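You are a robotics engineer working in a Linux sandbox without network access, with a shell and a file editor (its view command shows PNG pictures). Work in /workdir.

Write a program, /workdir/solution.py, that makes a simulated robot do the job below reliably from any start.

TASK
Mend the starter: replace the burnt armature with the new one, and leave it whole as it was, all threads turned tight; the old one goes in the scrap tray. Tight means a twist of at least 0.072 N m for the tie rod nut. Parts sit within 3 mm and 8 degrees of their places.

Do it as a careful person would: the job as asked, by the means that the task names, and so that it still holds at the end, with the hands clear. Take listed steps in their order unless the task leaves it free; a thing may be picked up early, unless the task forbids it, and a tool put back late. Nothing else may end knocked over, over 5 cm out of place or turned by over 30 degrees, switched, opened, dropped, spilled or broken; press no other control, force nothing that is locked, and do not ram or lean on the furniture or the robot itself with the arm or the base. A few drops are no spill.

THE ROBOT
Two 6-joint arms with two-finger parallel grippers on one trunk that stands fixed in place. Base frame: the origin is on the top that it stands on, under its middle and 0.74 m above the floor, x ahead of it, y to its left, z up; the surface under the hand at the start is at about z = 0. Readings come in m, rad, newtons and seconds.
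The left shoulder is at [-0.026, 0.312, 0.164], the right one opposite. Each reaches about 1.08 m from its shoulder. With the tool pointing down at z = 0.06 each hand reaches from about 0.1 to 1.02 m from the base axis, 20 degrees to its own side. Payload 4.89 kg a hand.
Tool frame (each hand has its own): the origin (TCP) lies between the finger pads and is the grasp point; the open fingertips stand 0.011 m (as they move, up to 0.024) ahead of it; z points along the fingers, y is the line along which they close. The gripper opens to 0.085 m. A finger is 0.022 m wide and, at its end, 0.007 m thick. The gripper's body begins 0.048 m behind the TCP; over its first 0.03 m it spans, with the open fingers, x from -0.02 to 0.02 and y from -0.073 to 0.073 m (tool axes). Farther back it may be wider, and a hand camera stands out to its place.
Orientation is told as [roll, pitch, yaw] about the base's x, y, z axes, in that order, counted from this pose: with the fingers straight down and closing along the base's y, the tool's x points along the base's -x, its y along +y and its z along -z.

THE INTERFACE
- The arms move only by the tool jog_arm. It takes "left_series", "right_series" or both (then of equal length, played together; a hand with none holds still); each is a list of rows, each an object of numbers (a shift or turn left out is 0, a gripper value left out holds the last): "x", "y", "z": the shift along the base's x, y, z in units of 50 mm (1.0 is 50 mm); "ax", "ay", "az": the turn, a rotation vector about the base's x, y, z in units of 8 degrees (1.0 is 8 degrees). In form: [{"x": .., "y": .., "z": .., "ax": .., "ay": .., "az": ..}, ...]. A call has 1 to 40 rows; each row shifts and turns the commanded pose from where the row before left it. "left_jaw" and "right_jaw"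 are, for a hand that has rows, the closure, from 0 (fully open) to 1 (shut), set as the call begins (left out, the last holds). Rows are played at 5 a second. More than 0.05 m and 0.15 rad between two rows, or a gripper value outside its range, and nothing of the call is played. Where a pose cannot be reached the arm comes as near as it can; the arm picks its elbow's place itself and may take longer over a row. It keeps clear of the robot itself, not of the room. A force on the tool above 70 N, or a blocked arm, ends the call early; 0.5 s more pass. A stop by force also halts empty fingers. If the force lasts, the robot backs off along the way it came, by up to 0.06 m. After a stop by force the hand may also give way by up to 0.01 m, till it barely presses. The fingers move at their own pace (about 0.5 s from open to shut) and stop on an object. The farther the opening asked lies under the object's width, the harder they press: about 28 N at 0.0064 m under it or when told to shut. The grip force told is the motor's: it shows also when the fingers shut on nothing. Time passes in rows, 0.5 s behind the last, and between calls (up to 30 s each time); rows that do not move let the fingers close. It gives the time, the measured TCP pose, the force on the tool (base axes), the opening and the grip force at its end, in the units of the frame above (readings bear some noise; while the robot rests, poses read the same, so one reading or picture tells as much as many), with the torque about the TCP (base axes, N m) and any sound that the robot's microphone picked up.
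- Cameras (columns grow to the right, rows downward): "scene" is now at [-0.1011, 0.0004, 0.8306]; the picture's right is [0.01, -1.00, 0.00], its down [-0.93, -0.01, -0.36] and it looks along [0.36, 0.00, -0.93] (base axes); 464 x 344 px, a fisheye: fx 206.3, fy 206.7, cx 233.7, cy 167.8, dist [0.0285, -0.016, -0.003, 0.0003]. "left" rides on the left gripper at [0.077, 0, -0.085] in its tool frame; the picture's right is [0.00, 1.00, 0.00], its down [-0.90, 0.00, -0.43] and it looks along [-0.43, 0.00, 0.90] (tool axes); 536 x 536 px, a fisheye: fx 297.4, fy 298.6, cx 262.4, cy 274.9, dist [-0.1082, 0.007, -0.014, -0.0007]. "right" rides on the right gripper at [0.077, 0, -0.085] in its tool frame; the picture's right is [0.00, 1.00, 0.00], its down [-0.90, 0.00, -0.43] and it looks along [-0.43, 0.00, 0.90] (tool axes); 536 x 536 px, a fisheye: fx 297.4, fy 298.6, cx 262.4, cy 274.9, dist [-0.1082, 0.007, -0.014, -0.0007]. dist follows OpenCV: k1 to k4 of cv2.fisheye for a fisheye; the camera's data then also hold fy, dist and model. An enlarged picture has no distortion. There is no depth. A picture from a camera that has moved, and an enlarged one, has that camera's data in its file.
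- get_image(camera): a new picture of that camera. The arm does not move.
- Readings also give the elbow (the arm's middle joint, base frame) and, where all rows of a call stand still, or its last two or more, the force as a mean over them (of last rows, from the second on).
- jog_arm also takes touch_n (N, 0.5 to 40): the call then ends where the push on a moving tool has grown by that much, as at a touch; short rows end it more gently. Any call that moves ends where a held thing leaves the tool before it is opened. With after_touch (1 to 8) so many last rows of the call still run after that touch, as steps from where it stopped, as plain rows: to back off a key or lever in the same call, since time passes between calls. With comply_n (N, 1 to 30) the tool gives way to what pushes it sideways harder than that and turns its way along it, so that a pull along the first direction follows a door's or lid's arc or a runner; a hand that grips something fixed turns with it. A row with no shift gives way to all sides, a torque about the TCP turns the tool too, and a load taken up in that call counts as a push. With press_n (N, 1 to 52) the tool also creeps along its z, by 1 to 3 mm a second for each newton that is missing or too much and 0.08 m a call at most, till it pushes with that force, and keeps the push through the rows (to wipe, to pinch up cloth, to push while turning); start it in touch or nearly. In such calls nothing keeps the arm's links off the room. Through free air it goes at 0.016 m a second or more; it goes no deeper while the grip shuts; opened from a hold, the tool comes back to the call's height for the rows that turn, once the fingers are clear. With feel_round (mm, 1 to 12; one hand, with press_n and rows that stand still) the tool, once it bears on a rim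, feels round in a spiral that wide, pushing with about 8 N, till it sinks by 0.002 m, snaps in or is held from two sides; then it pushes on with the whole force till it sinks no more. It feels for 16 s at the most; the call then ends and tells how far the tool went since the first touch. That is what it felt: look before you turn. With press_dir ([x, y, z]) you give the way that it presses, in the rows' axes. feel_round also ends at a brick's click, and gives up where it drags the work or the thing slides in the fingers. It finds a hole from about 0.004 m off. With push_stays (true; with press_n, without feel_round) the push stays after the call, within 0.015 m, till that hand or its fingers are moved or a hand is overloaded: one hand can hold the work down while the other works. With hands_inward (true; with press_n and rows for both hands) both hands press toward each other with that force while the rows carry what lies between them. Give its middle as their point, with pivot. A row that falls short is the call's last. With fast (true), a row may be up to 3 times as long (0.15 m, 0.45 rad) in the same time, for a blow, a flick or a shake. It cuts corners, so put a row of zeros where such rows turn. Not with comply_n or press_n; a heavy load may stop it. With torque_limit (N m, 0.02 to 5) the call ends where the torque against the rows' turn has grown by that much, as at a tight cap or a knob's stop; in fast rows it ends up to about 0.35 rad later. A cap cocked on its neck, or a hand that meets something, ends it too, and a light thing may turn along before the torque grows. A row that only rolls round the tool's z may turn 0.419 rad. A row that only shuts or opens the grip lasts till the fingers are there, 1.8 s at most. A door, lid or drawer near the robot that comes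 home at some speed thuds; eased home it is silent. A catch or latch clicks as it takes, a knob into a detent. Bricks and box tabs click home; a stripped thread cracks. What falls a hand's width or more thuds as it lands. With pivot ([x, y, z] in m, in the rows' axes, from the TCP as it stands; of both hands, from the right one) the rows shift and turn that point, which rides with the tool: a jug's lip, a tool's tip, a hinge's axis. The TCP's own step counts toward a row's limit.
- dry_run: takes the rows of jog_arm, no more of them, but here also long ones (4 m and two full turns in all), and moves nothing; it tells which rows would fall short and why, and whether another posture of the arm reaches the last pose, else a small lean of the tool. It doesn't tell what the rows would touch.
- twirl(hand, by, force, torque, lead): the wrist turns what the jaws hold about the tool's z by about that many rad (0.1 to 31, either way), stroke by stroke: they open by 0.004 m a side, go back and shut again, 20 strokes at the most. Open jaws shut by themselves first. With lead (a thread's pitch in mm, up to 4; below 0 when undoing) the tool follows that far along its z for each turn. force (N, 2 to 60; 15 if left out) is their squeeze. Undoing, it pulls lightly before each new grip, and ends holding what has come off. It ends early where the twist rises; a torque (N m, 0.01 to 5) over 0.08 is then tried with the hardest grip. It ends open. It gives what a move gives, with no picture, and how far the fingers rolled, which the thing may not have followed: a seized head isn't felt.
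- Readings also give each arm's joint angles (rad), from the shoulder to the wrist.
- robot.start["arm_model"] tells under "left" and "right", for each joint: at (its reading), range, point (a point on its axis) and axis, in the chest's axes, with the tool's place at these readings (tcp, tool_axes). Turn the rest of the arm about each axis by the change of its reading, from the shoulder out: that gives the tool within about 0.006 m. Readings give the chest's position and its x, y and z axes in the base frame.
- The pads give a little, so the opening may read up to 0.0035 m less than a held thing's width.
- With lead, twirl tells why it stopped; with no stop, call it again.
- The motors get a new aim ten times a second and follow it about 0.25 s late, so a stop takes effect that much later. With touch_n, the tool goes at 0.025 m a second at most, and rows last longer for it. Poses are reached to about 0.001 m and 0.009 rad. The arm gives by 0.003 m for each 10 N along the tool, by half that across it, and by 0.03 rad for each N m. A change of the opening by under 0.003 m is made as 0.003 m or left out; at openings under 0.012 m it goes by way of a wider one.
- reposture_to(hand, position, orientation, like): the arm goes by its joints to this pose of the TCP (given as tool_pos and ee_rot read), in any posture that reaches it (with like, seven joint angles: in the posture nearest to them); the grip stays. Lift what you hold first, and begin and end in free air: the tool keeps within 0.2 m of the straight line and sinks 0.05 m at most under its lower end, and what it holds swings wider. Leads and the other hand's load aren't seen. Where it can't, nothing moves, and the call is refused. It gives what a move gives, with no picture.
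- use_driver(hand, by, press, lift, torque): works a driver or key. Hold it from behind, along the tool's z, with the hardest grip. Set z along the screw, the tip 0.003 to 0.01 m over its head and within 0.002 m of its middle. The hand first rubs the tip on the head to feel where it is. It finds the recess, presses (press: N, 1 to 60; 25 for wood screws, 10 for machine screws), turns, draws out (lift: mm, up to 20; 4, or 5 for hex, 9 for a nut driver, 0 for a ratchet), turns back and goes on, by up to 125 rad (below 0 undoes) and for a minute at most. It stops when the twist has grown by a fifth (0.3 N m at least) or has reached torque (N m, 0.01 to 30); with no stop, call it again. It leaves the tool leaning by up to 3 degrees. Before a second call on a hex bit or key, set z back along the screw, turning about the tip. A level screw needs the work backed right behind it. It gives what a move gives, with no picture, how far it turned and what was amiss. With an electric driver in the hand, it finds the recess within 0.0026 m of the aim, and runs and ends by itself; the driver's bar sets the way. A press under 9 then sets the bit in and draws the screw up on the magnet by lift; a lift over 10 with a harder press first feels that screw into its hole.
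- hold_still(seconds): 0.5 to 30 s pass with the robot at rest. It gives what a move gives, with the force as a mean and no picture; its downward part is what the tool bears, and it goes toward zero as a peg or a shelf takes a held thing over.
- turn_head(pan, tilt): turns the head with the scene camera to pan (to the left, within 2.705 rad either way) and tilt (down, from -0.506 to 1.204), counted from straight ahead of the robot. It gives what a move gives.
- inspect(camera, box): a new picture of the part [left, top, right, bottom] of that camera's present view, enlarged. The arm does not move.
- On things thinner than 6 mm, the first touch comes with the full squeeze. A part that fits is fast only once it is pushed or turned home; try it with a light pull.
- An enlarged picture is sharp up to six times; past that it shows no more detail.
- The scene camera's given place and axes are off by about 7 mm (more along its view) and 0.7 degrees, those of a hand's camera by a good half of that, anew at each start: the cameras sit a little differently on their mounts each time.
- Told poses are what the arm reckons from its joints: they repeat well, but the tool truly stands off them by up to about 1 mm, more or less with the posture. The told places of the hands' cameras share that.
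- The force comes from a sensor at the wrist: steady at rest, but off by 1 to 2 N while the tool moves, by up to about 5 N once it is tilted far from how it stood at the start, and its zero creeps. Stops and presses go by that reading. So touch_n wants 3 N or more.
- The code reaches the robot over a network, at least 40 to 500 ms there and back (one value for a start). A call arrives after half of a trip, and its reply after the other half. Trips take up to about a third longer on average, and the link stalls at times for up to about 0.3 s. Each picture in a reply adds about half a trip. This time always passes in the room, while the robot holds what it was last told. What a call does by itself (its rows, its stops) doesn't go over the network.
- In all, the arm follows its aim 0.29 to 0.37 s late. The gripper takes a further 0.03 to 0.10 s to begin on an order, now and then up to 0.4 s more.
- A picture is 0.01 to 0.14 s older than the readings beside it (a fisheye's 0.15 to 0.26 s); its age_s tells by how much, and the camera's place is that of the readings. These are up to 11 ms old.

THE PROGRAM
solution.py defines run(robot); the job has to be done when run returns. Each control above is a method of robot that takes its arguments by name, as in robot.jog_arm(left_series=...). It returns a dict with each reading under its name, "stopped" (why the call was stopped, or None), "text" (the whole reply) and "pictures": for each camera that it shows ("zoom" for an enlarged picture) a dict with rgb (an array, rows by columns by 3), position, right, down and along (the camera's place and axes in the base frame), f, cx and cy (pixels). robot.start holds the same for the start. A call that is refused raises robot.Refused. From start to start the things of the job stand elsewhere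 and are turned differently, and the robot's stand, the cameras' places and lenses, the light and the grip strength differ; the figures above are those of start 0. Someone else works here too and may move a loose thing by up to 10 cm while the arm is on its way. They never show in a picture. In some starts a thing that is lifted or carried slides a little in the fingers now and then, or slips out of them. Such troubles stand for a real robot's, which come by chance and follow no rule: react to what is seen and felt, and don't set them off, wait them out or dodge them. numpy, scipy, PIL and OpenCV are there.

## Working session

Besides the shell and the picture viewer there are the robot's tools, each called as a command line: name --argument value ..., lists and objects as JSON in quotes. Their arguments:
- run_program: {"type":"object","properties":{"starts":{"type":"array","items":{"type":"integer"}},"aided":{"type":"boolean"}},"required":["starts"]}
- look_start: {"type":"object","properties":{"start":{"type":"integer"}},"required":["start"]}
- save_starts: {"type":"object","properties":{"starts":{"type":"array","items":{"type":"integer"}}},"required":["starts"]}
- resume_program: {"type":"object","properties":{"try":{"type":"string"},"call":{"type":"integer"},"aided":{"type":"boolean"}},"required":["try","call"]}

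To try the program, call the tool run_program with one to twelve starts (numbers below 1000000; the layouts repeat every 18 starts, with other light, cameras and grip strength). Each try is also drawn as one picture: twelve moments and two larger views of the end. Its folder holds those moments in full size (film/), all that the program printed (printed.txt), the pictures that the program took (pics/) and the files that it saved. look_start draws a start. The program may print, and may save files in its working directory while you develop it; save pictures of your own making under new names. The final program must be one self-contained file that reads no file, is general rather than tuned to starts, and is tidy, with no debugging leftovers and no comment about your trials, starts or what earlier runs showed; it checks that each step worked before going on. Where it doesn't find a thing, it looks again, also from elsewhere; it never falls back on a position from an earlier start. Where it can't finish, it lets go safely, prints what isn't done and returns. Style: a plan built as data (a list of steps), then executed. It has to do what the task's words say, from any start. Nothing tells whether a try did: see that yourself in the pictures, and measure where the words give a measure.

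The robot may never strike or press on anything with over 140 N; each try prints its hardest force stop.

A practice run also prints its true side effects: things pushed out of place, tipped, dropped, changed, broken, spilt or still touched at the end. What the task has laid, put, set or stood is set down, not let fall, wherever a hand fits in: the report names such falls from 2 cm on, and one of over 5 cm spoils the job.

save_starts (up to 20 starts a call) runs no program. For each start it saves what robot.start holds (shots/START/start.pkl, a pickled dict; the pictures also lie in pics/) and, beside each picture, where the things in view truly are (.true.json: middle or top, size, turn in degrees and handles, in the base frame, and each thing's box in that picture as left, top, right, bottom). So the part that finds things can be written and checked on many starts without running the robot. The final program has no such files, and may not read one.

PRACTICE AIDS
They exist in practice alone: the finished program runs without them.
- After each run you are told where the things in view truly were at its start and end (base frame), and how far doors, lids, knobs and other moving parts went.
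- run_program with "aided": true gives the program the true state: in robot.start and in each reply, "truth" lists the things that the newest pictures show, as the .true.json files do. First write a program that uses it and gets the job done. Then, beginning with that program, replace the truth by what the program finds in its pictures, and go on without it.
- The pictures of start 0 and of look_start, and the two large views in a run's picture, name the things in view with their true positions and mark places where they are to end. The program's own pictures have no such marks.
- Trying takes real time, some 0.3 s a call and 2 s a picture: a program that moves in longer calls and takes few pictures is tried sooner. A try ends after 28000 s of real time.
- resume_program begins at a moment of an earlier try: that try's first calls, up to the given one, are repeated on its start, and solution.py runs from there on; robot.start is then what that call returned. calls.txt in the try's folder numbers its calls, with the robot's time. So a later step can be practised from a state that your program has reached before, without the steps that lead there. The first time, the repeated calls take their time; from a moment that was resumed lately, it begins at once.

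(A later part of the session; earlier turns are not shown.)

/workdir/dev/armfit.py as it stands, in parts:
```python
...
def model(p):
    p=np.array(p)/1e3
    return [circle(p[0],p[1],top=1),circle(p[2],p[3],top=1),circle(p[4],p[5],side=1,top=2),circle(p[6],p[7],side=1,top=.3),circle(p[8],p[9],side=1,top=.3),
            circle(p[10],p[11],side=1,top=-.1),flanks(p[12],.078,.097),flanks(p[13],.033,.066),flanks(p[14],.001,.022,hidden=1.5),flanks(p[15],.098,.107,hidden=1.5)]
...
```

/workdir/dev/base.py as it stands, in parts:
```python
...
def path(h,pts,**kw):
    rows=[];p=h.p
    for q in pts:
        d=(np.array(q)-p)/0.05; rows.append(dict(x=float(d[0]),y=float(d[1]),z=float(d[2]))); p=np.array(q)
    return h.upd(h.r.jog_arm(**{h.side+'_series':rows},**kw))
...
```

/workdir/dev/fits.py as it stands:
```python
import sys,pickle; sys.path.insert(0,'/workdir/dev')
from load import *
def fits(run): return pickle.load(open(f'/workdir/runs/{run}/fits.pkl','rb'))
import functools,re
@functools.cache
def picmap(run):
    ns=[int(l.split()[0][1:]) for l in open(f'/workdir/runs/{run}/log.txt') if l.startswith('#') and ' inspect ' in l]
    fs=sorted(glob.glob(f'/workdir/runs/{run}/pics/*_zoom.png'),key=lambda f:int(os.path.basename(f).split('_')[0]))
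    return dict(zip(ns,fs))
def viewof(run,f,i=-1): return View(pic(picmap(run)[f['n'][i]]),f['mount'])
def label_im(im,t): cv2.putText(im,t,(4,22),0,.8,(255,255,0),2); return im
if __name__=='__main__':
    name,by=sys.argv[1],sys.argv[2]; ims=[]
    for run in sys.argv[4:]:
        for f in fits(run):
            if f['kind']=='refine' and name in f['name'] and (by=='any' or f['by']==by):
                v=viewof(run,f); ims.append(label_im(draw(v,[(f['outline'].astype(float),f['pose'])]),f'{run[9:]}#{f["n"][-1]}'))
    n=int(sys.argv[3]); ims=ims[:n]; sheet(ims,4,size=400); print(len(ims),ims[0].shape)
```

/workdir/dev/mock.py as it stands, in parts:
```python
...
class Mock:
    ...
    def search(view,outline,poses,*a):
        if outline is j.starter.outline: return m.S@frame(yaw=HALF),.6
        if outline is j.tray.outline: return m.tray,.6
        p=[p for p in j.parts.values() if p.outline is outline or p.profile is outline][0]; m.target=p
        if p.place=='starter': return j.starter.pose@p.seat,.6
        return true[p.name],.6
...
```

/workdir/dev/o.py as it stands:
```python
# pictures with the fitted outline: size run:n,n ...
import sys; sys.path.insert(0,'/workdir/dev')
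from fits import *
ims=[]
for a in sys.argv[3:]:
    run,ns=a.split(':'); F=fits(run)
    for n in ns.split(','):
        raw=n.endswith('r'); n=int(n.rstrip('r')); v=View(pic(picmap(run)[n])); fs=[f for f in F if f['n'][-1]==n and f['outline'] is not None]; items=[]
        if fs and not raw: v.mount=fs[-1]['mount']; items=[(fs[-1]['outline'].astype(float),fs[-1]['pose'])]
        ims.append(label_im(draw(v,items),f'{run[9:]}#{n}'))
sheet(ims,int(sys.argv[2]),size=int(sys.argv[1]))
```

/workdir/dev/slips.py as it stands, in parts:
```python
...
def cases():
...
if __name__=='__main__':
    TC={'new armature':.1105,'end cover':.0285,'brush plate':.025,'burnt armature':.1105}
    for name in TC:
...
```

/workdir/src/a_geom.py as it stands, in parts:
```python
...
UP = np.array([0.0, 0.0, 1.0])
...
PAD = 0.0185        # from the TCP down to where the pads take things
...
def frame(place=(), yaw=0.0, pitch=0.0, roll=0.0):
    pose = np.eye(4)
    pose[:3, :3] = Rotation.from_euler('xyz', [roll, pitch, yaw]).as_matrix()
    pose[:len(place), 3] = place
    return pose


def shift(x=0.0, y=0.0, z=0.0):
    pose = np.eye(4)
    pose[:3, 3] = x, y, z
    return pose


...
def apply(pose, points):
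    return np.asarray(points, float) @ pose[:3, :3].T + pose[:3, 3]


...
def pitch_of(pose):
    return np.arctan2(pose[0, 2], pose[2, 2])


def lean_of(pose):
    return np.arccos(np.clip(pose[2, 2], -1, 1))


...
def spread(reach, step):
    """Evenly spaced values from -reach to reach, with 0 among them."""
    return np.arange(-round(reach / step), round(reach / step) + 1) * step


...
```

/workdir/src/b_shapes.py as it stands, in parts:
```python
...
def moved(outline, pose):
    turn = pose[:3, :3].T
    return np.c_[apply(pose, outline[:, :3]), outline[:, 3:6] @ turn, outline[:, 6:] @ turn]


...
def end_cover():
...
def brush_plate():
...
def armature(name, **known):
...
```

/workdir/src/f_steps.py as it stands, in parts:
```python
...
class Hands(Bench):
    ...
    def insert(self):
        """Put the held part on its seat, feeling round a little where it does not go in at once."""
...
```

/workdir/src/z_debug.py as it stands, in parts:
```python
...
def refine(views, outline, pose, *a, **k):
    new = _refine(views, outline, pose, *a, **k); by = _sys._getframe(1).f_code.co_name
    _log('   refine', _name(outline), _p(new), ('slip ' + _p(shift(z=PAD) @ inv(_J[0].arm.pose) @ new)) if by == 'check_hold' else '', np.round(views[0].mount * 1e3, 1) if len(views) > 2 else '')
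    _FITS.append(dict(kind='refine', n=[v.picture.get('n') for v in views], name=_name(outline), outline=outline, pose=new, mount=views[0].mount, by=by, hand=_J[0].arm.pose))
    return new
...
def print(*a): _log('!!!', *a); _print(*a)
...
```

```bash
cd /workdir && awk '/STEP fit .*cover/,0' runs/022_start40/log.txt | grep -v 'picture<\|hold_still sec\|line_up\|travel<\|   search' | cut -c1-210 | head -75
```

```text
=== STEP fit ['end cover']
   refine end cover [204.5 -178.7 0.0 y116.7 l0.0]  
   refine starter [254.4 -385.9 0.0 y89.9 l0.0]  
   refine end cover [204.6 -178.4 0.0 y116.6 l0.0]  
   refine end cover [204.2 -178.3 0.0 y116.5 l0.0]  
#381 t947 straddle<take<fit jog_arm series=12,ouch_n=5 [204.0 -178.4 28.2 y-63.4 l0.3] F[-0.3, 0.2, 0.8] Mz0.0 w0.0853 g0.0
#382 t949 jaws<grasp<take<fit jog_arm series=3,ft_jaw=0.382 [204.0 -178.3 28.2 y-63.4 l0.3] F[-0.4, -0.5, -0.1] Mz-0.02 w0.058 g18.6
#383 t957 grasp<take<fit jog_arm series=40,ouch_n=6.0 [204.4 -178.3 184.9 y-63.4 l0.3] F[-0.3, 0.2, -1.1] Mz-0.02 w0.058 g18.4
   refine held end cover [254.1 -385.2 167.6 y-90.4 l0.4] slip [-0.1 -0.4 0.8 y-0.3 l0.5] 
#391 t966 descend<insert<fit jog_arm series=6,ouch_n=5.0 [254.4 -386.8 162.8 y-90.1 l0.1] F[-0.4, -0.3, -0.5] Mz0.01 w0.058 g18.4
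#395 t972 lower<insert<fit jog_arm series=40,ouch_n=5.0 [254.4 -385.3 152.1 y-90.1 l0.1] F[0.0, 0.9, -0.9] Mz-0.02 w0.058 g18.9 STOP stopped in row 14 (left hand): the force on the tool changed by as much as wa
#396 t973 insert<fit jog_arm series=3 [254.4 -385.7 163.1 y-90.1 l0.1] F[-0.4, -0.3, -1.2] Mz-0.02 w0.058 g18.7
   refine held end cover [253.9 -386.2 145.2 y-90.6 l5.9] slip [0.6 -0.6 0.8 y-0.5 l6.0] 
   HOLD [0.2 0.0 -28.2 y179.9 l0.2] -> [1.8 -0.6 -27.3 y179.4 l6.2]
#405 t988 lower<insert<fit jog_arm series=40,ouch_n=5.0 [255.6 -386.6 133.0 y-89.4 l6.3] F[-0.5, -0.6, 0.4] Mz0.0 w0.058 g18.9 STOP stopped in row 33 (left hand): the force on the tool changed by as much as was
#406 t989 jaws<release<insert<fit jog_arm series=3,ft_jaw=0.153 [255.6 -386.6 133.0 y-89.4 l6.3] F[-0.9, 0.3, -0.4] Mz-0.02 w0.0725 g0.1
#407 t991 release<insert<fit jog_arm series=5 [255.5 -386.7 180.9 y-89.4 l6.3] F[0.0, 0.5, -1.0] Mz-0.02 w0.0725 g0.0
   refine starter [254.5 -385.7 0.0 y90.0 l0.0]  
=== STEP run_down ['first nut']
   refine first nut [217.0 -289.1 0.0 y-52.5 l0.0]  
   refine starter [254.4 -385.6 0.0 y90.0 l0.0]  
   refine first nut [217.0 -289.2 0.0 y-66.9 l0.0]  
   refine first nut [216.2 -288.1 0.0 y-66.4 l0.0]  
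#436 t1034 straddle<take<fit jog_arm series=12,ouch_n=5 [214.7 -286.0 26.9 y-66.3 l9.8] F[-0.3, -0.4, 1.5] Mz-0.01 w0.0225 g0.1
#438 t1036 jaws<grasp<take<fit jog_arm series=3,ft_jaw=1.0 [215.2 -285.2 26.8 y-66.4 l10.2] F[0.1, 0.2, 0.9] Mz-0.03 w0.012 g37.5
#439 t1045 grasp<take<fit jog_arm series=40,ouch_n=5.0 [215.4 -285.1 183.2 y-66.4 l10.2] F[-0.8, 0.3, 0.6] Mz-0.03 w0.012 g37.1
#447 t1052 descend<insert<fit jog_arm series=4,ouch_n=4.0 [254.7 -343.5 171.9 y-90.3 l10.2] F[-0.3, 0.3, 1.5] Mz-0.01 w0.012 g37.9
#449 t1056 lower<insert<fit jog_arm series=32,ouch_n=4.0 [254.6 -342.7 160.7 y-90.2 l10.1] F[1.1, 3.5, 2.7] Mz-0.02 w0.012 g38.0 STOP stopped in row 13 (left hand): the force on the tool changed by as much as w
#450 t1058 jaws<release<insert<fit jog_arm series=3,ft_jaw=0.694 [253.9 -343.6 160.9 y-90.2 l10.1] F[0.0, 0.1, 1.5] Mz-0.03 w0.026 g0.1
#451 t1059 release<insert<fit jog_arm series=3 [254.0 -343.2 180.9 y-90.2 l10.1] F[-0.4, 0.3, 0.1] Mz-0.03 w0.026 g0.1
   refine starter [254.2 -385.1 0.0 y90.1 l0.0]  
   refine first nut [254.1 -346.1 133.2 y89.5 l0.0]  
#462 t1078 straddle<run_down jog_arm series=12,ouch_n=5 [254.1 -346.2 160.1 y-90.2 l0.2] F[-0.3, 0.8, 1.2] Mz0.0 w0.0221 g0.1
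#463 t1140 run_down twirl hand=left,by=31,force=15,torque=0.1,lead=1.0 [254.3 -345.1 157.3 y139.6 l0.2] F[0.0, 0.2, 0.3] Mz0.0 w0.0191 g0.2 TEXT fingers rolled: 17.977 | strokes: 7
   refine starter [254.1 -385.4 0.0 y90.1 l0.0]  
   refine first nut [254.1 -346.4 129.0 y78.4 l0.0]  
#477 t1166 straddle<run_down jog_arm series=12,ouch_n=5 [254.2 -346.4 155.2 y-41.8 l0.3] F[-0.4, 0.0, 0.8] Mz0.0 w0.0221 g0.1
#478 t1228 run_down twirl hand=left,by=31,force=15,torque=0.1,lead=1.0 [254.7 -345.2 154.1 y138.3 l0.2] F[-0.2, -0.1, 0.5] Mz-0.01 w0.0191 g0.0 TEXT fingers rolled: 18.85 | strokes: 7
   refine starter [254.0 -385.2 0.0 y90.0 l0.0]  
   refine first nut [254.0 -346.2 126.8 y81.2 l0.0]  
#492 t1254 straddle<run_down jog_arm series=12,ouch_n=5 [254.5 -345.9 153.0 y-38.8 l0.4] F[-0.2, 0.2, 1.4] Mz0.01 w0.0221 g0.1
#495 t1272 run_down twirl hand=left,by=31,force=15,torque=0.1,lead=1.0 [254.8 -345.0 153.3 y-141.3 l0.3] F[-0.1, 0.1, 1.2] Mz-0.01 w0.0191 g0.0 STOP the twist at the wrist rose to the torque asked for TEXT fing
   refine starter [254.2 -385.2 0.0 y90.0 l0.0]  
   refine first nut [254.2 -346.2 126.7 y95.5 l0.0]  
=== STEP run_down ['second nut']
   refine second nut [192.5 -252.2 0.0 y-74.9 l0.0]  
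   refine starter [254.0 -385.2 0.0 y90.1 l0.0]  
   refine second nut [192.0 -252.1 0.0 y-53.4 l0.0]  
   refine second nut [191.9 -251.5 0.0 y-67.9 l0.0]  
#528 t1319 straddle<take<fit jog_arm series=12,ouch_n=5 [191.8 -251.1 26.9 y-67.8 l0.2] F[-0.2, 0.1, 0.9] Mz-0.01 w0.0221 g0.1
#530 t1322 jaws<grasp<take<fit jog_arm series=3,ft_jaw=1.0 [191.8 -251.1 26.4 y-67.8 l0.2] F[-0.6, 0.0, 0.9] Mz0.0 w0.012 g37.9
#531 t1330 grasp<take<fit jog_arm series=40,ouch_n=5.0 [191.7 -251.3 182.4 y-67.8 l0.2] F[-0.5, 0.0, 0.1] Mz-0.02 w0.012 g37.4
!!! run_down: the left arm was stopped: stopped in row 5 (left hand): the held thing left the tool; the commanded pose is now the measured one
#534 t1333 recover hold_still econds=1 [229.4 -354.2 183.4 y-80.9 l0.2] F[-0.7, -0.1, 0.1] Mz-0.01 w0.0 g29.2
#535 t1335 jaws<recover jog_arm series=3,ft_jaw=0.882 [229.4 -354.2 183.3 y-80.9 l0.3] F[-0.3, 0.0, -0.3] Mz-0.01 w0.0101 g0.0
#536 t1336 recover jog_arm series=1 [229.4 -354.2 183.3 y-80.9 l0.3] F[-0.2, -0.1, -0.4] Mz-0.01 w0.0101 g0.1
   refine second nut [213.4 -311.5 0.0 y-70.8 l0.0]  
   refine starter [254.2 -385.1 0.0 y90.0 l0.0]  
   refine second nut [213.6 -310.8 0.0 y-85.2 l0.0]  
   refine second nut [212.9 -309.9 0.0 y-76.5 l0.0]  
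#565 t1379 straddle<take<fit jog_arm series=12,ouch_n=5 [212.1 -306.5 32.5 y-76.4 l10.0] F[-0.5, 0.3, 1.8] Mz0.0 w0.0221 g0.1 STOP stopped in row 12 (left hand): the force on the tool changed by as much as was 
!!! run_down: the fingers met something on their way to the second nut
#566 t1381 recover hold_still econds=1 [212.1 -306.5 32.5 y-76.4 l10.0] F[-0.2, 0.0, 1.6] Mz-0.01 w0.0221 g0.2
#567 t1382 jaws<recover jog_arm series=3,ft_jaw=0.622 [212.1 -306.5 32.4 y-76.4 l10.0] F[-0.4, 0.2, 1.4] Mz-0.01 w0.0319 g0.1
#568 t1386 recover jog_arm series=15 [212.1 -306.4 181.0 y-76.4 l10.0] F[-0.4, 0.2, 0.5] Mz-0.03 w0.0319 g0.1
   refine second nut [213.7 -311.1 0.0 y-75.9 l0.0]  
   refine starter [254.1 -385.3 0.0 y90.0 l0.0]  
   refine second nut [213.8 -311.2 0.0 y-75.6 l0.0]  
   refine second nut [212.8 -309.8 0.0 y-75.4 l0.0]  
#592 t1416 straddle<take<fit jog_arm series=12,ouch_n=5 [209.8 -309.3 38.4 y-15.5 l9.8] F[0.0, -0.4, 2.5] Mz0.0 w0.0221 g0.1 STOP stopped in row 10 (left hand): the force on the tool changed by as much as was a
!!! run_down: the fingers met something on their way to the second nut
#593 t1418 recover hold_still econds=1 [209.8 -309.3 38.3 y-15.5 l9.8] F[-0.3, 0.3, 2.2] Mz0.0 w0.0221 g0.1
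#594 t1420 jaws<recover jog_arm series=3,ft_jaw=0.622 [209.7 -309.3 38.4 y-15.5 l10.0] F[-0.8, -0.1, 1.1] Mz0.0 w0.0319 g0.0
#595 t1423 recover jog_arm series=15 [209.8 -309.4 180.8 y-15.5 l10.0] F[-1.0, -0.1, 1.3] Mz-0.01 w0.0319 g0.1
   refine second nut [213.7 -311.2 0.0 y-75.3 l0.0]  
```

```bash
cd /workdir && awk '/STEP run_down .*second/,0' runs/022_start40/log.txt | grep 'straddle<take.*ouch\|inspect' | grep -v 'examine' | cut -c1-150 | head -24; python3 dev/o.py 400 3 022_start40:557r,561r,588r
```

```text
#521 t0 picture<sight<take<fit inspect camera=left,box=[217, 244, 306, 333]
#528 t1319 straddle<take<fit jog_arm series=12,ouch_n=5 [191.8 -251.1 26.9 y-67.8 l0.2] F[-0.2, 0.1, 0.9] Mz-0.01 w0.0221 g0.1
#540 t0 picture<look<hunt<find inspect camera=left,box=[162, 49, 362, 249]
#557 t0 picture<sight<take<fit inspect camera=left,box=[217, 231, 306, 320]
#565 t1379 straddle<take<fit jog_arm series=12,ouch_n=5 [212.1 -306.5 32.5 y-76.4 l10.0] F[-0.5, 0.3, 1.8] Mz0.0 w0.0221 g0.1 STOP stopped in row 12 (
#585 t0 picture<sight<take<fit inspect camera=left,box=[216, 233, 305, 322]
#592 t1416 straddle<take<fit jog_arm series=12,ouch_n=5 [209.8 -309.3 38.4 y-15.5 l9.8] F[0.0, -0.4, 2.5] Mz0.0 w0.0221 g0.1 STOP stopped in row 10 (l
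#612 t0 picture<sight<take<fit inspect camera=left,box=[216, 232, 305, 321]
#615 t1451 straddle<take<fit jog_arm series=12,ouch_n=5 [212.4 -307.6 32.8 y-75.4 l9.9] F[-0.7, 0.4, 2.8] Mz-0.01 w0.0221 g0.1 STOP stopped in row 12 
#635 t0 picture<sight<take<fit inspect camera=left,box=[215, 233, 304, 322]
#640 t1486 straddle<take<fit jog_arm series=12,ouch_n=5 [212.3 -306.6 32.6 y-75.5 l9.9] F[-0.2, -1.0, 1.8] Mz-0.01 w0.0221 g0.0 STOP stopped in row 12
#660 t0 picture<sight<take<fit inspect camera=left,box=[215, 232, 304, 321]
#664 t1519 straddle<take<fit jog_arm series=12,ouch_n=5 [212.2 -307.1 32.7 y-75.4 l10.0] F[-0.4, -0.2, 1.6] Mz-0.01 w0.0221 g0.0 STOP stopped in row 1
#684 t0 picture<sight<take<fit inspect camera=left,box=[217, 231, 306, 320]
#690 t1555 straddle<take<fit jog_arm series=12,ouch_n=5 [212.8 -307.2 32.9 y-74.9 l9.9] F[0.0, 0.6, 1.9] Mz-0.03 w0.0221 g0.0 STOP stopped in row 12 (
#710 t0 picture<sight<take<fit inspect camera=left,box=[216, 231, 305, 320]
#716 t1591 straddle<take<fit jog_arm series=12,ouch_n=5 [212.1 -306.7 32.8 y-75.1 l9.9] F[0.5, 0.6, 1.8] Mz-0.03 w0.0221 g0.2 STOP stopped in row 12 (Traceback (most recent call last):
  File "/workdir/dev/o.py", line 8, in <module>
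    raw=n.endswith('r'); n=int(n.rstrip('r')); v=View(pic(picmap(run)[n])); fs=[f for f in F if f['n'][-1]==n and f['outline'] is not None]; items=[]
                                                          ~~~~~~~~~~~^^^
KeyError: 561
```

```bash
cd /workdir && grep -n 'inspect' runs/022_start40/log.txt | sed -n '/#540/,/#585/p' | cut -c1-80; python3 dev/o.py 400 3 022_start40:540r,557,585; sed -n '/^#563/,/^#566/p' runs/022_start40/log.txt | cut -c1-330
```

```text
619:#540 t0 picture<look<hunt<find inspect camera=left,box=[162, 49, 362, 249]
630:#544 t0 picture<look<examine<find inspect camera=left,box=[217, 97, 306, 186
638:#548 t0 picture<look<examine<find inspect camera=left,box=[148, 39, 369, 260
643:#552 t0 picture<look<examine<find inspect camera=left,box=[217, 99, 306, 188
649:#557 t0 picture<sight<take<fit inspect camera=left,box=[217, 231, 306, 320]
666:#572 t0 picture<look<examine<find inspect camera=left,box=[216, 97, 305, 186
671:#576 t0 picture<look<examine<find inspect camera=left,box=[150, 39, 373, 262
676:#580 t0 picture<look<examine<find inspect camera=left,box=[215, 98, 304, 187
682:#585 t0 picture<sight<take<fit inspect camera=left,box=[216, 233, 305, 322]
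#563 t1375 line_up<straddle<take jog_arm series=1 [211.9 -307.3 61.9 y-76.3 l10.0] F[-0.3, 0.3, 1.1] Mz-0.02 w0.0221 g0.1
#564 t1376 line_up<straddle<take jog_arm series=1 [212.1 -306.4 61.9 y-76.4 l10.0] F[-1.1, 0.0, 2.2] Mz0.0 w0.0221 g0.0
#565 t1379 straddle<take<fit jog_arm series=12,ouch_n=5 [212.1 -306.5 32.5 y-76.4 l10.0] F[-0.5, 0.3, 1.8] Mz0.0 w0.0221 g0.1 STOP stopped in row 12 (left hand): the force on the tool changed by as much as was asked; the commanded pose now lies on the row's line, as far along as the tool go
!!! run_down: the fingers met something on their way to the second nut
#566 t1381 recover hold_still econds=1 [212.1 -306.5 32.5 y-76.4 l10.0] F[-0.2, 0.0, 1.6] Mz-0.01 w0.0221 g0.2
```

View /tmp/m.png

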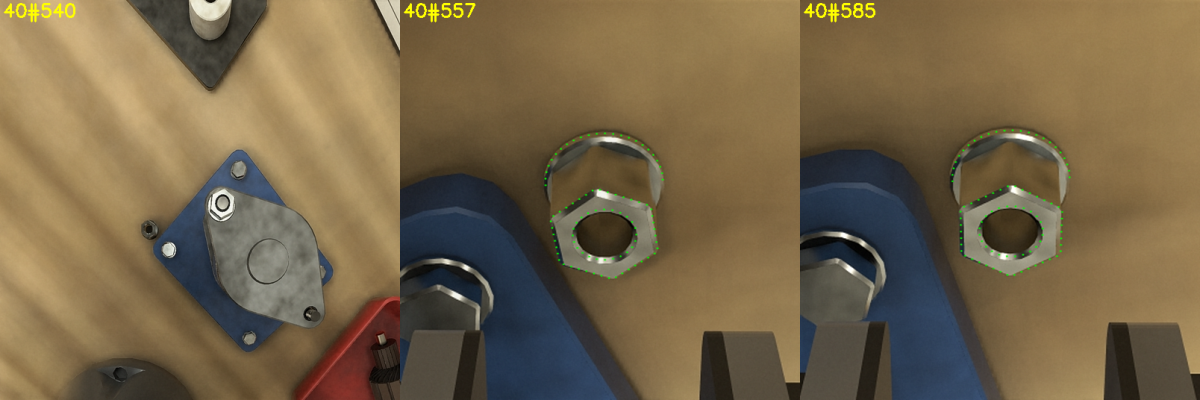

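```bash
cd /workdir && cat > /tmp/t2.py <<'EOF'
import sys,time; sys.path.insert(0,'/workdir/dev')
from slips import *
from armfit import model
P=[2.6,108.5,4.1,107.3,10.7,97.3,18.1,66.6,20.2,66.3,19.8,32.8,11,20.6,5,3.9]
parts={'new armature':replace(armature('a'),outline=np.vstack(model(P))),'end cover':end_cover(),'brush plate':brush_plate()}
def seq(v,ol,pads,turn):
    slips=[[shift(x,0,z) for x,z in product(spread(.005,.001),np.arange(-.01,.0035,.001))],[frame(pitch=a) for a in spread(.2,.02)],[frame(yaw=a) for a in spread(turn,.02)]]
    found=pads
    for mv in slips*2: found,_=search(v,ol,[found@m for m in mv],0,.001)
    return refine([v],ol,found,(.002,.001,.002,0,.03,turn/6))
def joint(v,ol,pads,turn):
    slips=[pads@frame(UP*z,pitch=a) for z,a in product(np.arange(-.01,.003,.002),spread(.21,.03))]
    found,_=search(v,ol,slips,.004,.0013)
    found,_=search(v,ol,[found@frame(yaw=a,pitch=b) for a,b in product(spread(turn,.02),spread(.015,.015))],.001,.001)
    return refine([v],ol,found,(.002,.001,.002,0,.03,turn/6))
rows=[]
C=[c for c in cases() if c['name'] in parts and c['true'][4]<20 and (c['k']>1 or c['name'][0]=='n')]
half=int(sys.argv[1])
for c in C[half::2]:
    p=parts[c['name']]; h=c['f']['hand']; v=viewof(c['run'],c['f']); pads=h@shift(z=-PAD); ol=moved(p.outline,shift(z=-p.grip)); turn=.3 if p.period else 0; t=c['true']; o=[]
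    for fn in seq,joint:
        t0=time.time(); f=fn(v,ol,pads,turn); dt=time.time()-t0; s=search(v,ol,[f],0,.001)[1]; mid=apply(f,UP*(p.height/2-p.grip)); d=h[:2,:2].T@(mid[:2]-t[1:3])
        o.append('s%.2f dx%.1f l%.0f'%(s,1e3*d[0],np.degrees(lean_of(f)))); rows.append((c['name'],fn.__name__,s,1e3*d[0],np.degrees(lean_of(f))-t[4],dt))
    if c['k']>1 and (abs(rows[-1][4])>1.5 or abs(rows[-2][4])>1.5 or abs(rows[-1][3])>2 or abs(rows[-2][3])>2): print(c['run'][1:].replace('_start','/'),c['n'],c['name'][:3],'true l',t[4],' | '.join(o))
for name in parts:
    for fn in 'seq','joint':
        a=np.array([r[2:] for r in rows if r[:2]==(name,fn)])
        if len(a): print(name,fn,len(a),'score %.2f dx %.1f+-%.1f dl %.1f+-%.1f cpu %.1f'%(a[:,0].mean(),a[:,1].mean(),a[:,1].std(),a[:,2].mean(),a[:,2].std(),a[:,3].mean()))
if half==0:
  for n in 372,476,481,491:
    f=[f for f in fits('022_start44') if f['n'][-1]==n and f['kind']=='refine'][0]; v=viewof('022_start44',f); p=parts['new armature']; pads=f['hand']@shift(z=-PAD); ol=moved(p.outline,shift(z=-p.grip))
    for fn in seq,joint:
        r=fn(v,ol,pads,0); d=inv(pads)@r; print(n,fn.__name__,'s%.2f'%search(v,ol,[r],0,.001)[1],(1e3*d[:3,3]).round(1),np.degrees(pitch_of(d)).round(1))
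EOF
(OMP_NUM_THREADS=1 python3 /tmp/t2.py 0 > /tmp/a.txt 2>&1 & OMP_NUM_THREADS=1 python3 /tmp/t2.py 1 > /tmp/b.txt 2>&1; wait); cat /tmp/a.txt /tmp/b.txt
```

```text
19/10 478 end true l 6.0 s0.65 dx2.0 l4 | s0.65 dx1.6 l5
19/10 489 end true l 0.0 s0.62 dx4.0 l0 | s0.65 dx0.4 l0
20/16 272 bru true l 0.0 s0.76 dx-1.2 l0 | s0.76 dx-0.9 l2
new armature seq 23 score 0.56 dx -0.3+-0.9 dl 0.1+-0.7 cpu 0.4
new armature joint 23 score 0.56 dx -0.1+-0.7 dl 0.4+-0.6 cpu 0.2
end cover seq 4 score 0.67 dx 1.1+-2.0 dl -0.2+-0.9 cpu 0.4
end cover joint 4 score 0.68 dx 0.2+-1.0 dl -0.1+-0.7 cpu 0.3
brush plate seq 1 score 0.76 dx -1.2+-0.0 dl 0.0+-0.0 cpu 0.4
brush plate joint 1 score 0.76 dx -0.9+-0.0 dl 2.0+-0.0 cpu 0.3
372 seq s0.59 [-0.9  0.1  1. ] -0.3
372 joint s0.59 [-1.   0.1  1.1] -0.3
Traceback (most recent call last):
  File "/tmp/t2.py", line 31, in <module>
    f=[f for f in fits('022_start44') if f['n'][-1]==n and f['kind']=='refine'][0]; v=viewof('022_start44',f); p=parts['new armature']; pads=f['hand']@shift(z=-PAD); ol=moved(p.outline,shift(z=-p.grip))
      ~~~~~~~~~~~~~~~~~~~~~~~~~~~~~~~~~~~~~~~~~~~~~~~~~~~~~~~~~~~~~~~~~~~~~~~~~^^^
IndexError: list index out of range
17/1 422 end true l 2.0 s0.63 dx3.0 l1 | s0.69 dx1.6 l1
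18/12 479 end true l 0.0 s0.71 dx-0.7 l0 | s0.69 dx2.1 l2
19/10 484 end true l 1.0 s0.64 dx1.9 l2 | s0.66 dx5.3 l1
19/10 496 end true l 0.0 s0.62 dx6.0 l2 | s0.65 dx0.9 l0
19/13 433 bru true l 0.0 s0.52 dx-1.9 l9 | s0.81 dx-0.2 l0
new armature seq 20 score 0.57 dx -0.5+-0.6 dl 0.2+-2.0 cpu 0.4
new armature joint 20 score 0.57 dx -0.0+-0.9 dl 0.2+-0.5 cpu 0.2
end cover seq 6 score 0.67 dx 1.4+-2.5 dl 0.3+-1.2 cpu 0.4
end cover joint 6 score 0.68 dx 1.6+-1.8 dl 0.4+-1.0 cpu 0.3
brush plate seq 1 score 0.52 dx -1.9+-0.0 dl 8.9+-0.0 cpu 0.4
brush plate joint 1 score 0.81 dx -0.2+-0.0 dl 0.3+-0.0 cpu 0.3
```

```bash
cd /workdir && for r in 020_start1 020_start14 022_start52; do echo $r; grep -h 'straddle<\(turn\|_ups\|upset\)\|jaws<grasp<\(turn\|_ups\)' runs/$r/log.txt | grep -v '^ ' | grep 'l[3-6][0-9]\.' | cut -c1-170 | tail -8; done; grep -h 'straddle<\(turn\|_ups\).*ouch' runs/01[89]*/log.txt runs/020*/log.txt | cut -c1-165 | awk '{print $6,$7,$8,$9,$10,$11,$12,$13,$15,$17}' | grep STOP
```

```text
020_start1
#230 t746 line_up<straddle<_upset jog_arm series=1 [86.6 -162.8 57.4 y15.3 l60.1] F[-2.0, 0.4, 1.3] Mz0.16 w0.076 g0.1
#231 t748 line_up<straddle<_upset jog_arm series=1 [87.7 -162.6 56.5 y15.2 l60.1] F[-2.1, 0.3, 1.1] Mz0.15 w0.076 g0.0
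#232 t749 line_up<straddle<_upset jog_arm series=1 [87.5 -162.6 56.6 y15.3 l60.1] F[-2.4, 0.6, 1.3] Mz0.19 w0.076 g0.1
#233 t752 straddle<_upset<_step jog_arm series=12,ouch_n=5 [87.2 -162.5 30.7 y15.2 l59.8] F[-2.4, 0.6, 1.7] Mz0.17 w0.076 g0.0 STOP stopped in row 11 (left hand): the for
#234 t753 line_up<straddle<_upset jog_arm series=1 [87.5 -162.4 32.6 y15.3 l60.1] F[-2.2, -0.7, 0.9] Mz0.02 w0.076 g0.0
#235 t754 line_up<straddle<_upset jog_arm series=1 [86.7 -163.3 32.7 y15.3 l60.1] F[-2.3, -0.4, 0.5] Mz0.06 w0.076 g0.1
#236 t756 line_up<straddle<_upset jog_arm series=1 [87.0 -162.7 31.5 y15.3 l60.1] F[-2.0, -0.4, 0.5] Mz0.06 w0.076 g0.1
#237 t758 jaws<grasp<_upset<_step jog_arm series=3,ft_jaw=1.0 [87.2 -163.0 33.1 y15.4 l60.3] F[-2.6, 0.0, 4.3] Mz0.07 w0.0 g27.3
020_start14
#716 t911 line_up<straddle<_upset jog_arm series=1 [336.5 4.5 57.1 y-139.1 l59.7] F[-1.7, -0.6, -0.8] Mz-0.06 w0.0763 g0.0
#717 t914 straddle<_upset<_step jog_arm series=12,ouch_n=5 [336.8 3.8 30.4 y-139.2 l59.6] F[-1.5, -1.0, -0.5] Mz-0.01 w0.0763 g0.1 STOP stopped in row 11 (left hand): the
#718 t916 line_up<straddle<_upset jog_arm series=1 [336.6 5.1 31.3 y-139.1 l59.7] F[-1.5, -1.1, -0.9] Mz0.0 w0.0763 g0.0
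#719 t917 line_up<straddle<_upset jog_arm series=1 [336.7 5.2 32.3 y-139.1 l59.7] F[-1.7, -1.1, -1.0] Mz-0.02 w0.0763 g0.0
#720 t918 jaws<grasp<_upset<_step jog_arm series=3,ft_jaw=1.0 [336.7 5.0 32.7 y-139.1 l59.9] F[-1.8, -0.7, 1.8] Mz-0.01 w0.0 g15.4
022_start52
[337.5 -123.3 25.1 y23.1 l55.0] F[-0.4, -0.5, -1.0] w0.0224 STOP
[288.1 -57.3 35.6 y-138.1 l64.9] F[-0.1, -1.2, -2.0] w0.0759 STOP
[441.3 -90.5 38.0 y-87.9 l25.0] F[0.5, 1.6, -0.3] w0.0235 STOP
[236.5 -92.1 34.4 y-144.8 l64.7] F[-0.1, -0.3, -0.3] w0.076 STOP
[305.5 -107.1 26.6 y-24.7 l45.1] F[-1.0, -2.1, 0.5] w0.0231 STOP
[87.2 -162.5 30.7 y15.2 l59.8] F[-2.4, 0.6, 1.7] w0.076 STOP
[336.8 3.8 30.4 y-139.2 l59.6] F[-1.5, -1.0, -0.5] w0.0763 STOP
```

```bash
cd /workdir && sed -n '/^#221/,/^#234/p' runs/020_start1/log.txt | grep -v search | cut -c1-170; ls runs/020_start1/film runs/022_start52/film; grep -n '^23[2-4]\b' runs/020_start1/calls.txt | cut -c1-200 | head -3
```

```text
#221 t734 travel<look<examine jog_arm series=1 [90.9 -244.0 186.1 y-76.1 l0.1] F[0.1, -0.3, 0.6] Mz0.0 w0.07 g0.0
#222 t736 picture<look<examine<find hold_still econds=0.5 [91.0 -244.0 186.0 y-76.1 l0.1] F[-0.1, -0.3, 0.8] Mz0.0 w0.07 g0.1
#223 t0 picture<look<examine<find inspect camera=left,box=[214, 88, 312, 186]
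   refine brush plate [71.8 -166.6 0.0 y13.9 l0.0]  
#225 t741 travel<sight<_upset jog_arm series=15,ft_jaw=0.106 [88.2 -162.8 181.7 y13.9 l59.8] F[-1.7, 0.3, 1.1] Mz0.12 w0.076 g0.1
#226 t743 travel<sight<_upset jog_arm series=4 [86.7 -163.0 56.5 y13.6 l59.8] F[-1.8, 0.3, 1.7] Mz0.13 w0.076 g0.0
#227 t744 picture<sight<_upset<_step hold_still econds=0.5 [86.7 -162.9 56.5 y13.7 l59.7] F[-1.8, 0.1, 1.9] Mz0.09 w0.076 g0.0
#228 t0 picture<sight<_upset<_step inspect camera=left,box=[187, 274, 343, 430]
   refine brush plate [71.6 -166.9 0.0 y15.2 l0.0]  
#230 t746 line_up<straddle<_upset jog_arm series=1 [86.6 -162.8 57.4 y15.3 l60.1] F[-2.0, 0.4, 1.3] Mz0.16 w0.076 g0.1
#231 t748 line_up<straddle<_upset jog_arm series=1 [87.7 -162.6 56.5 y15.2 l60.1] F[-2.1, 0.3, 1.1] Mz0.15 w0.076 g0.0
#232 t749 line_up<straddle<_upset jog_arm series=1 [87.5 -162.6 56.6 y15.3 l60.1] F[-2.4, 0.6, 1.3] Mz0.19 w0.076 g0.1
#233 t752 straddle<_upset<_step jog_arm series=12,ouch_n=5 [87.2 -162.5 30.7 y15.2 l59.8] F[-2.4, 0.6, 1.7] Mz0.17 w0.076 g0.0 STOP stopped in row 11 (left hand): the for
#234 t753 line_up<straddle<_upset jog_arm series=1 [87.5 -162.4 32.6 y15.3 l60.1] F[-2.2, -0.7, 0.9] Mz0.02 w0.076 g0.0
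runs/020_start1/film:
00_0s.png
01_24s.png
02_49s.png
03_79s.png
04_234s.png
05_347s.png
06_580s.png
07_720s.png
08_895s.png
09_1164s.png
10_1508s.png
11_1776s.png

runs/022_start52/film:
00_0s.png
01_16s.png
02_41s.png
03_59s.png
04_139s.png
05_271s.png
06_382s.png
07_588s.png
08_700s.png
09_820s.png
10_1016s.png
11_1133s.png
232:232 749.0 s jog_arm
233:233 752.0 s jog_arm
234:234 753.3 s jog_arm
```

View /workdir/runs/022_start52/film/10_1016s.png

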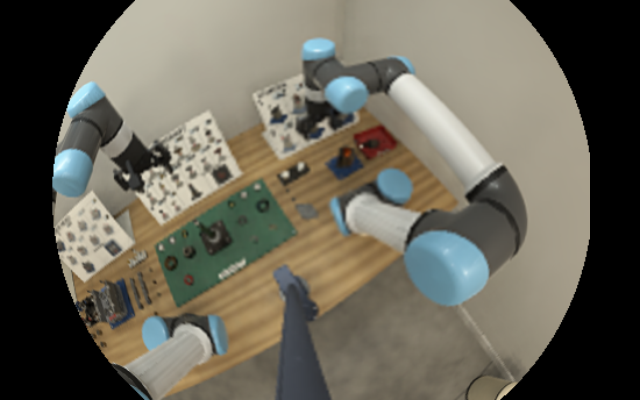

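```bash
cd /workdir && grep -H 'straddle<\(turn\|_ups\).*ouch\|lower<\(turn\|_ups\).*STOP' runs/01[89]*/log.txt runs/020*/log.txt | sed 's/runs.0//; s/_start/\//; s/.log.txt//' | awk '{print $1,substr($3,1,5),$8,$10,$15,$17}' | awk '{l=substr($4,2)+0; if (l>=44) printf "%s %s z%s %s %s %s | ", $1,$2,$3,$4,$5,$6}'
```

```text
18/0:#125 strad z25.1 l55.0] w0.0224 STOP | 18/0:#145 strad z27.1 l65.1] w0.0232  | 18/0:#225 strad z23.3 l55.0] w0.0224  | 18/0:#325 strad z35.6 l64.9] w0.0759 STOP | 18/5:#575 strad z21.2 l65.2] w0.0224  | 18/7:#307 strad z34.4 l64.7] w0.076 STOP | 18/8:#233 strad z24.4 l55.0] w0.0852  | 18/8:#237 lower z59.6 l54.6] w0.058 STOP | 18/8:#383 lower z63.0 l55.0] w0.0396 STOP | 19/13:#116 strad z25.2 l45.4] w0.0224  | 19/13:#121 lower z24.7 l44.9] w0.012 STOP | 19/13:#143 strad z23.9 l45.1] w0.0232  | 19/13:#148 lower z24.7 l44.6] w0.0148 STOP | 19/13:#613 strad z24.0 l55.0] w0.0844  | 19/13:#618 lower z56.9 l54.9] w0.056 STOP | 19/13:#733 strad z22.4 l59.8] w0.0236  | 19/13:#855 strad z24.0 l54.8] w0.024  | 19/16:#115 strad z22.0 l60.0] w0.022  | 19/16:#142 strad z22.7 l60.1] w0.0229  | 19/2:#122 strad z26.1 l44.9] w0.0224  | 19/2:#129 lower z24.8 l44.8] w0.012 STOP | 19/2:#202 lower z22.8 l55.0] w0.014 STOP | 19/2:#311 strad z23.0 l60.1] w0.0853  | 19/2:#317 lower z60.2 l49.8] w0.058 STOP | 19/2:#583 strad z22.7 l59.9] w0.084  | 19/2:#588 lower z56.0 l49.8] w0.0572 STOP | 19/2:#901 lower z22.7 l54.7] w0.0136 STOP | 19/7:#117 strad z26.1 l45.2] w0.022  | 19/7:#122 lower z25.0 l45.1] w0.012 STOP | 19/7:#192 strad z26.6 l45.1] w0.0231 STOP | 19/7:#198 lower z24.9 l45.2] w0.014 STOP | 19/7:#1185 strad z25.8 l44.9] w0.0241  | 19/7:#1192 lower z25.0 l44.7] w0.0148 STOP | 19/7:#1215 strad z26.4 l44.9] w0.0237  | 19/7:#1220 lower z25.2 l44.8] w0.0137 STOP |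 20/1:#233 strad z30.7 l59.8] w0.076 STOP | 20/14:#717 strad z30.4 l59.6] w0.0763 STOP | 20/17:#243 strad z21.8 l60.1] w0.076  | 20/17:#250 lower z38.6 l49.9] w0.0556 STOP | 
```

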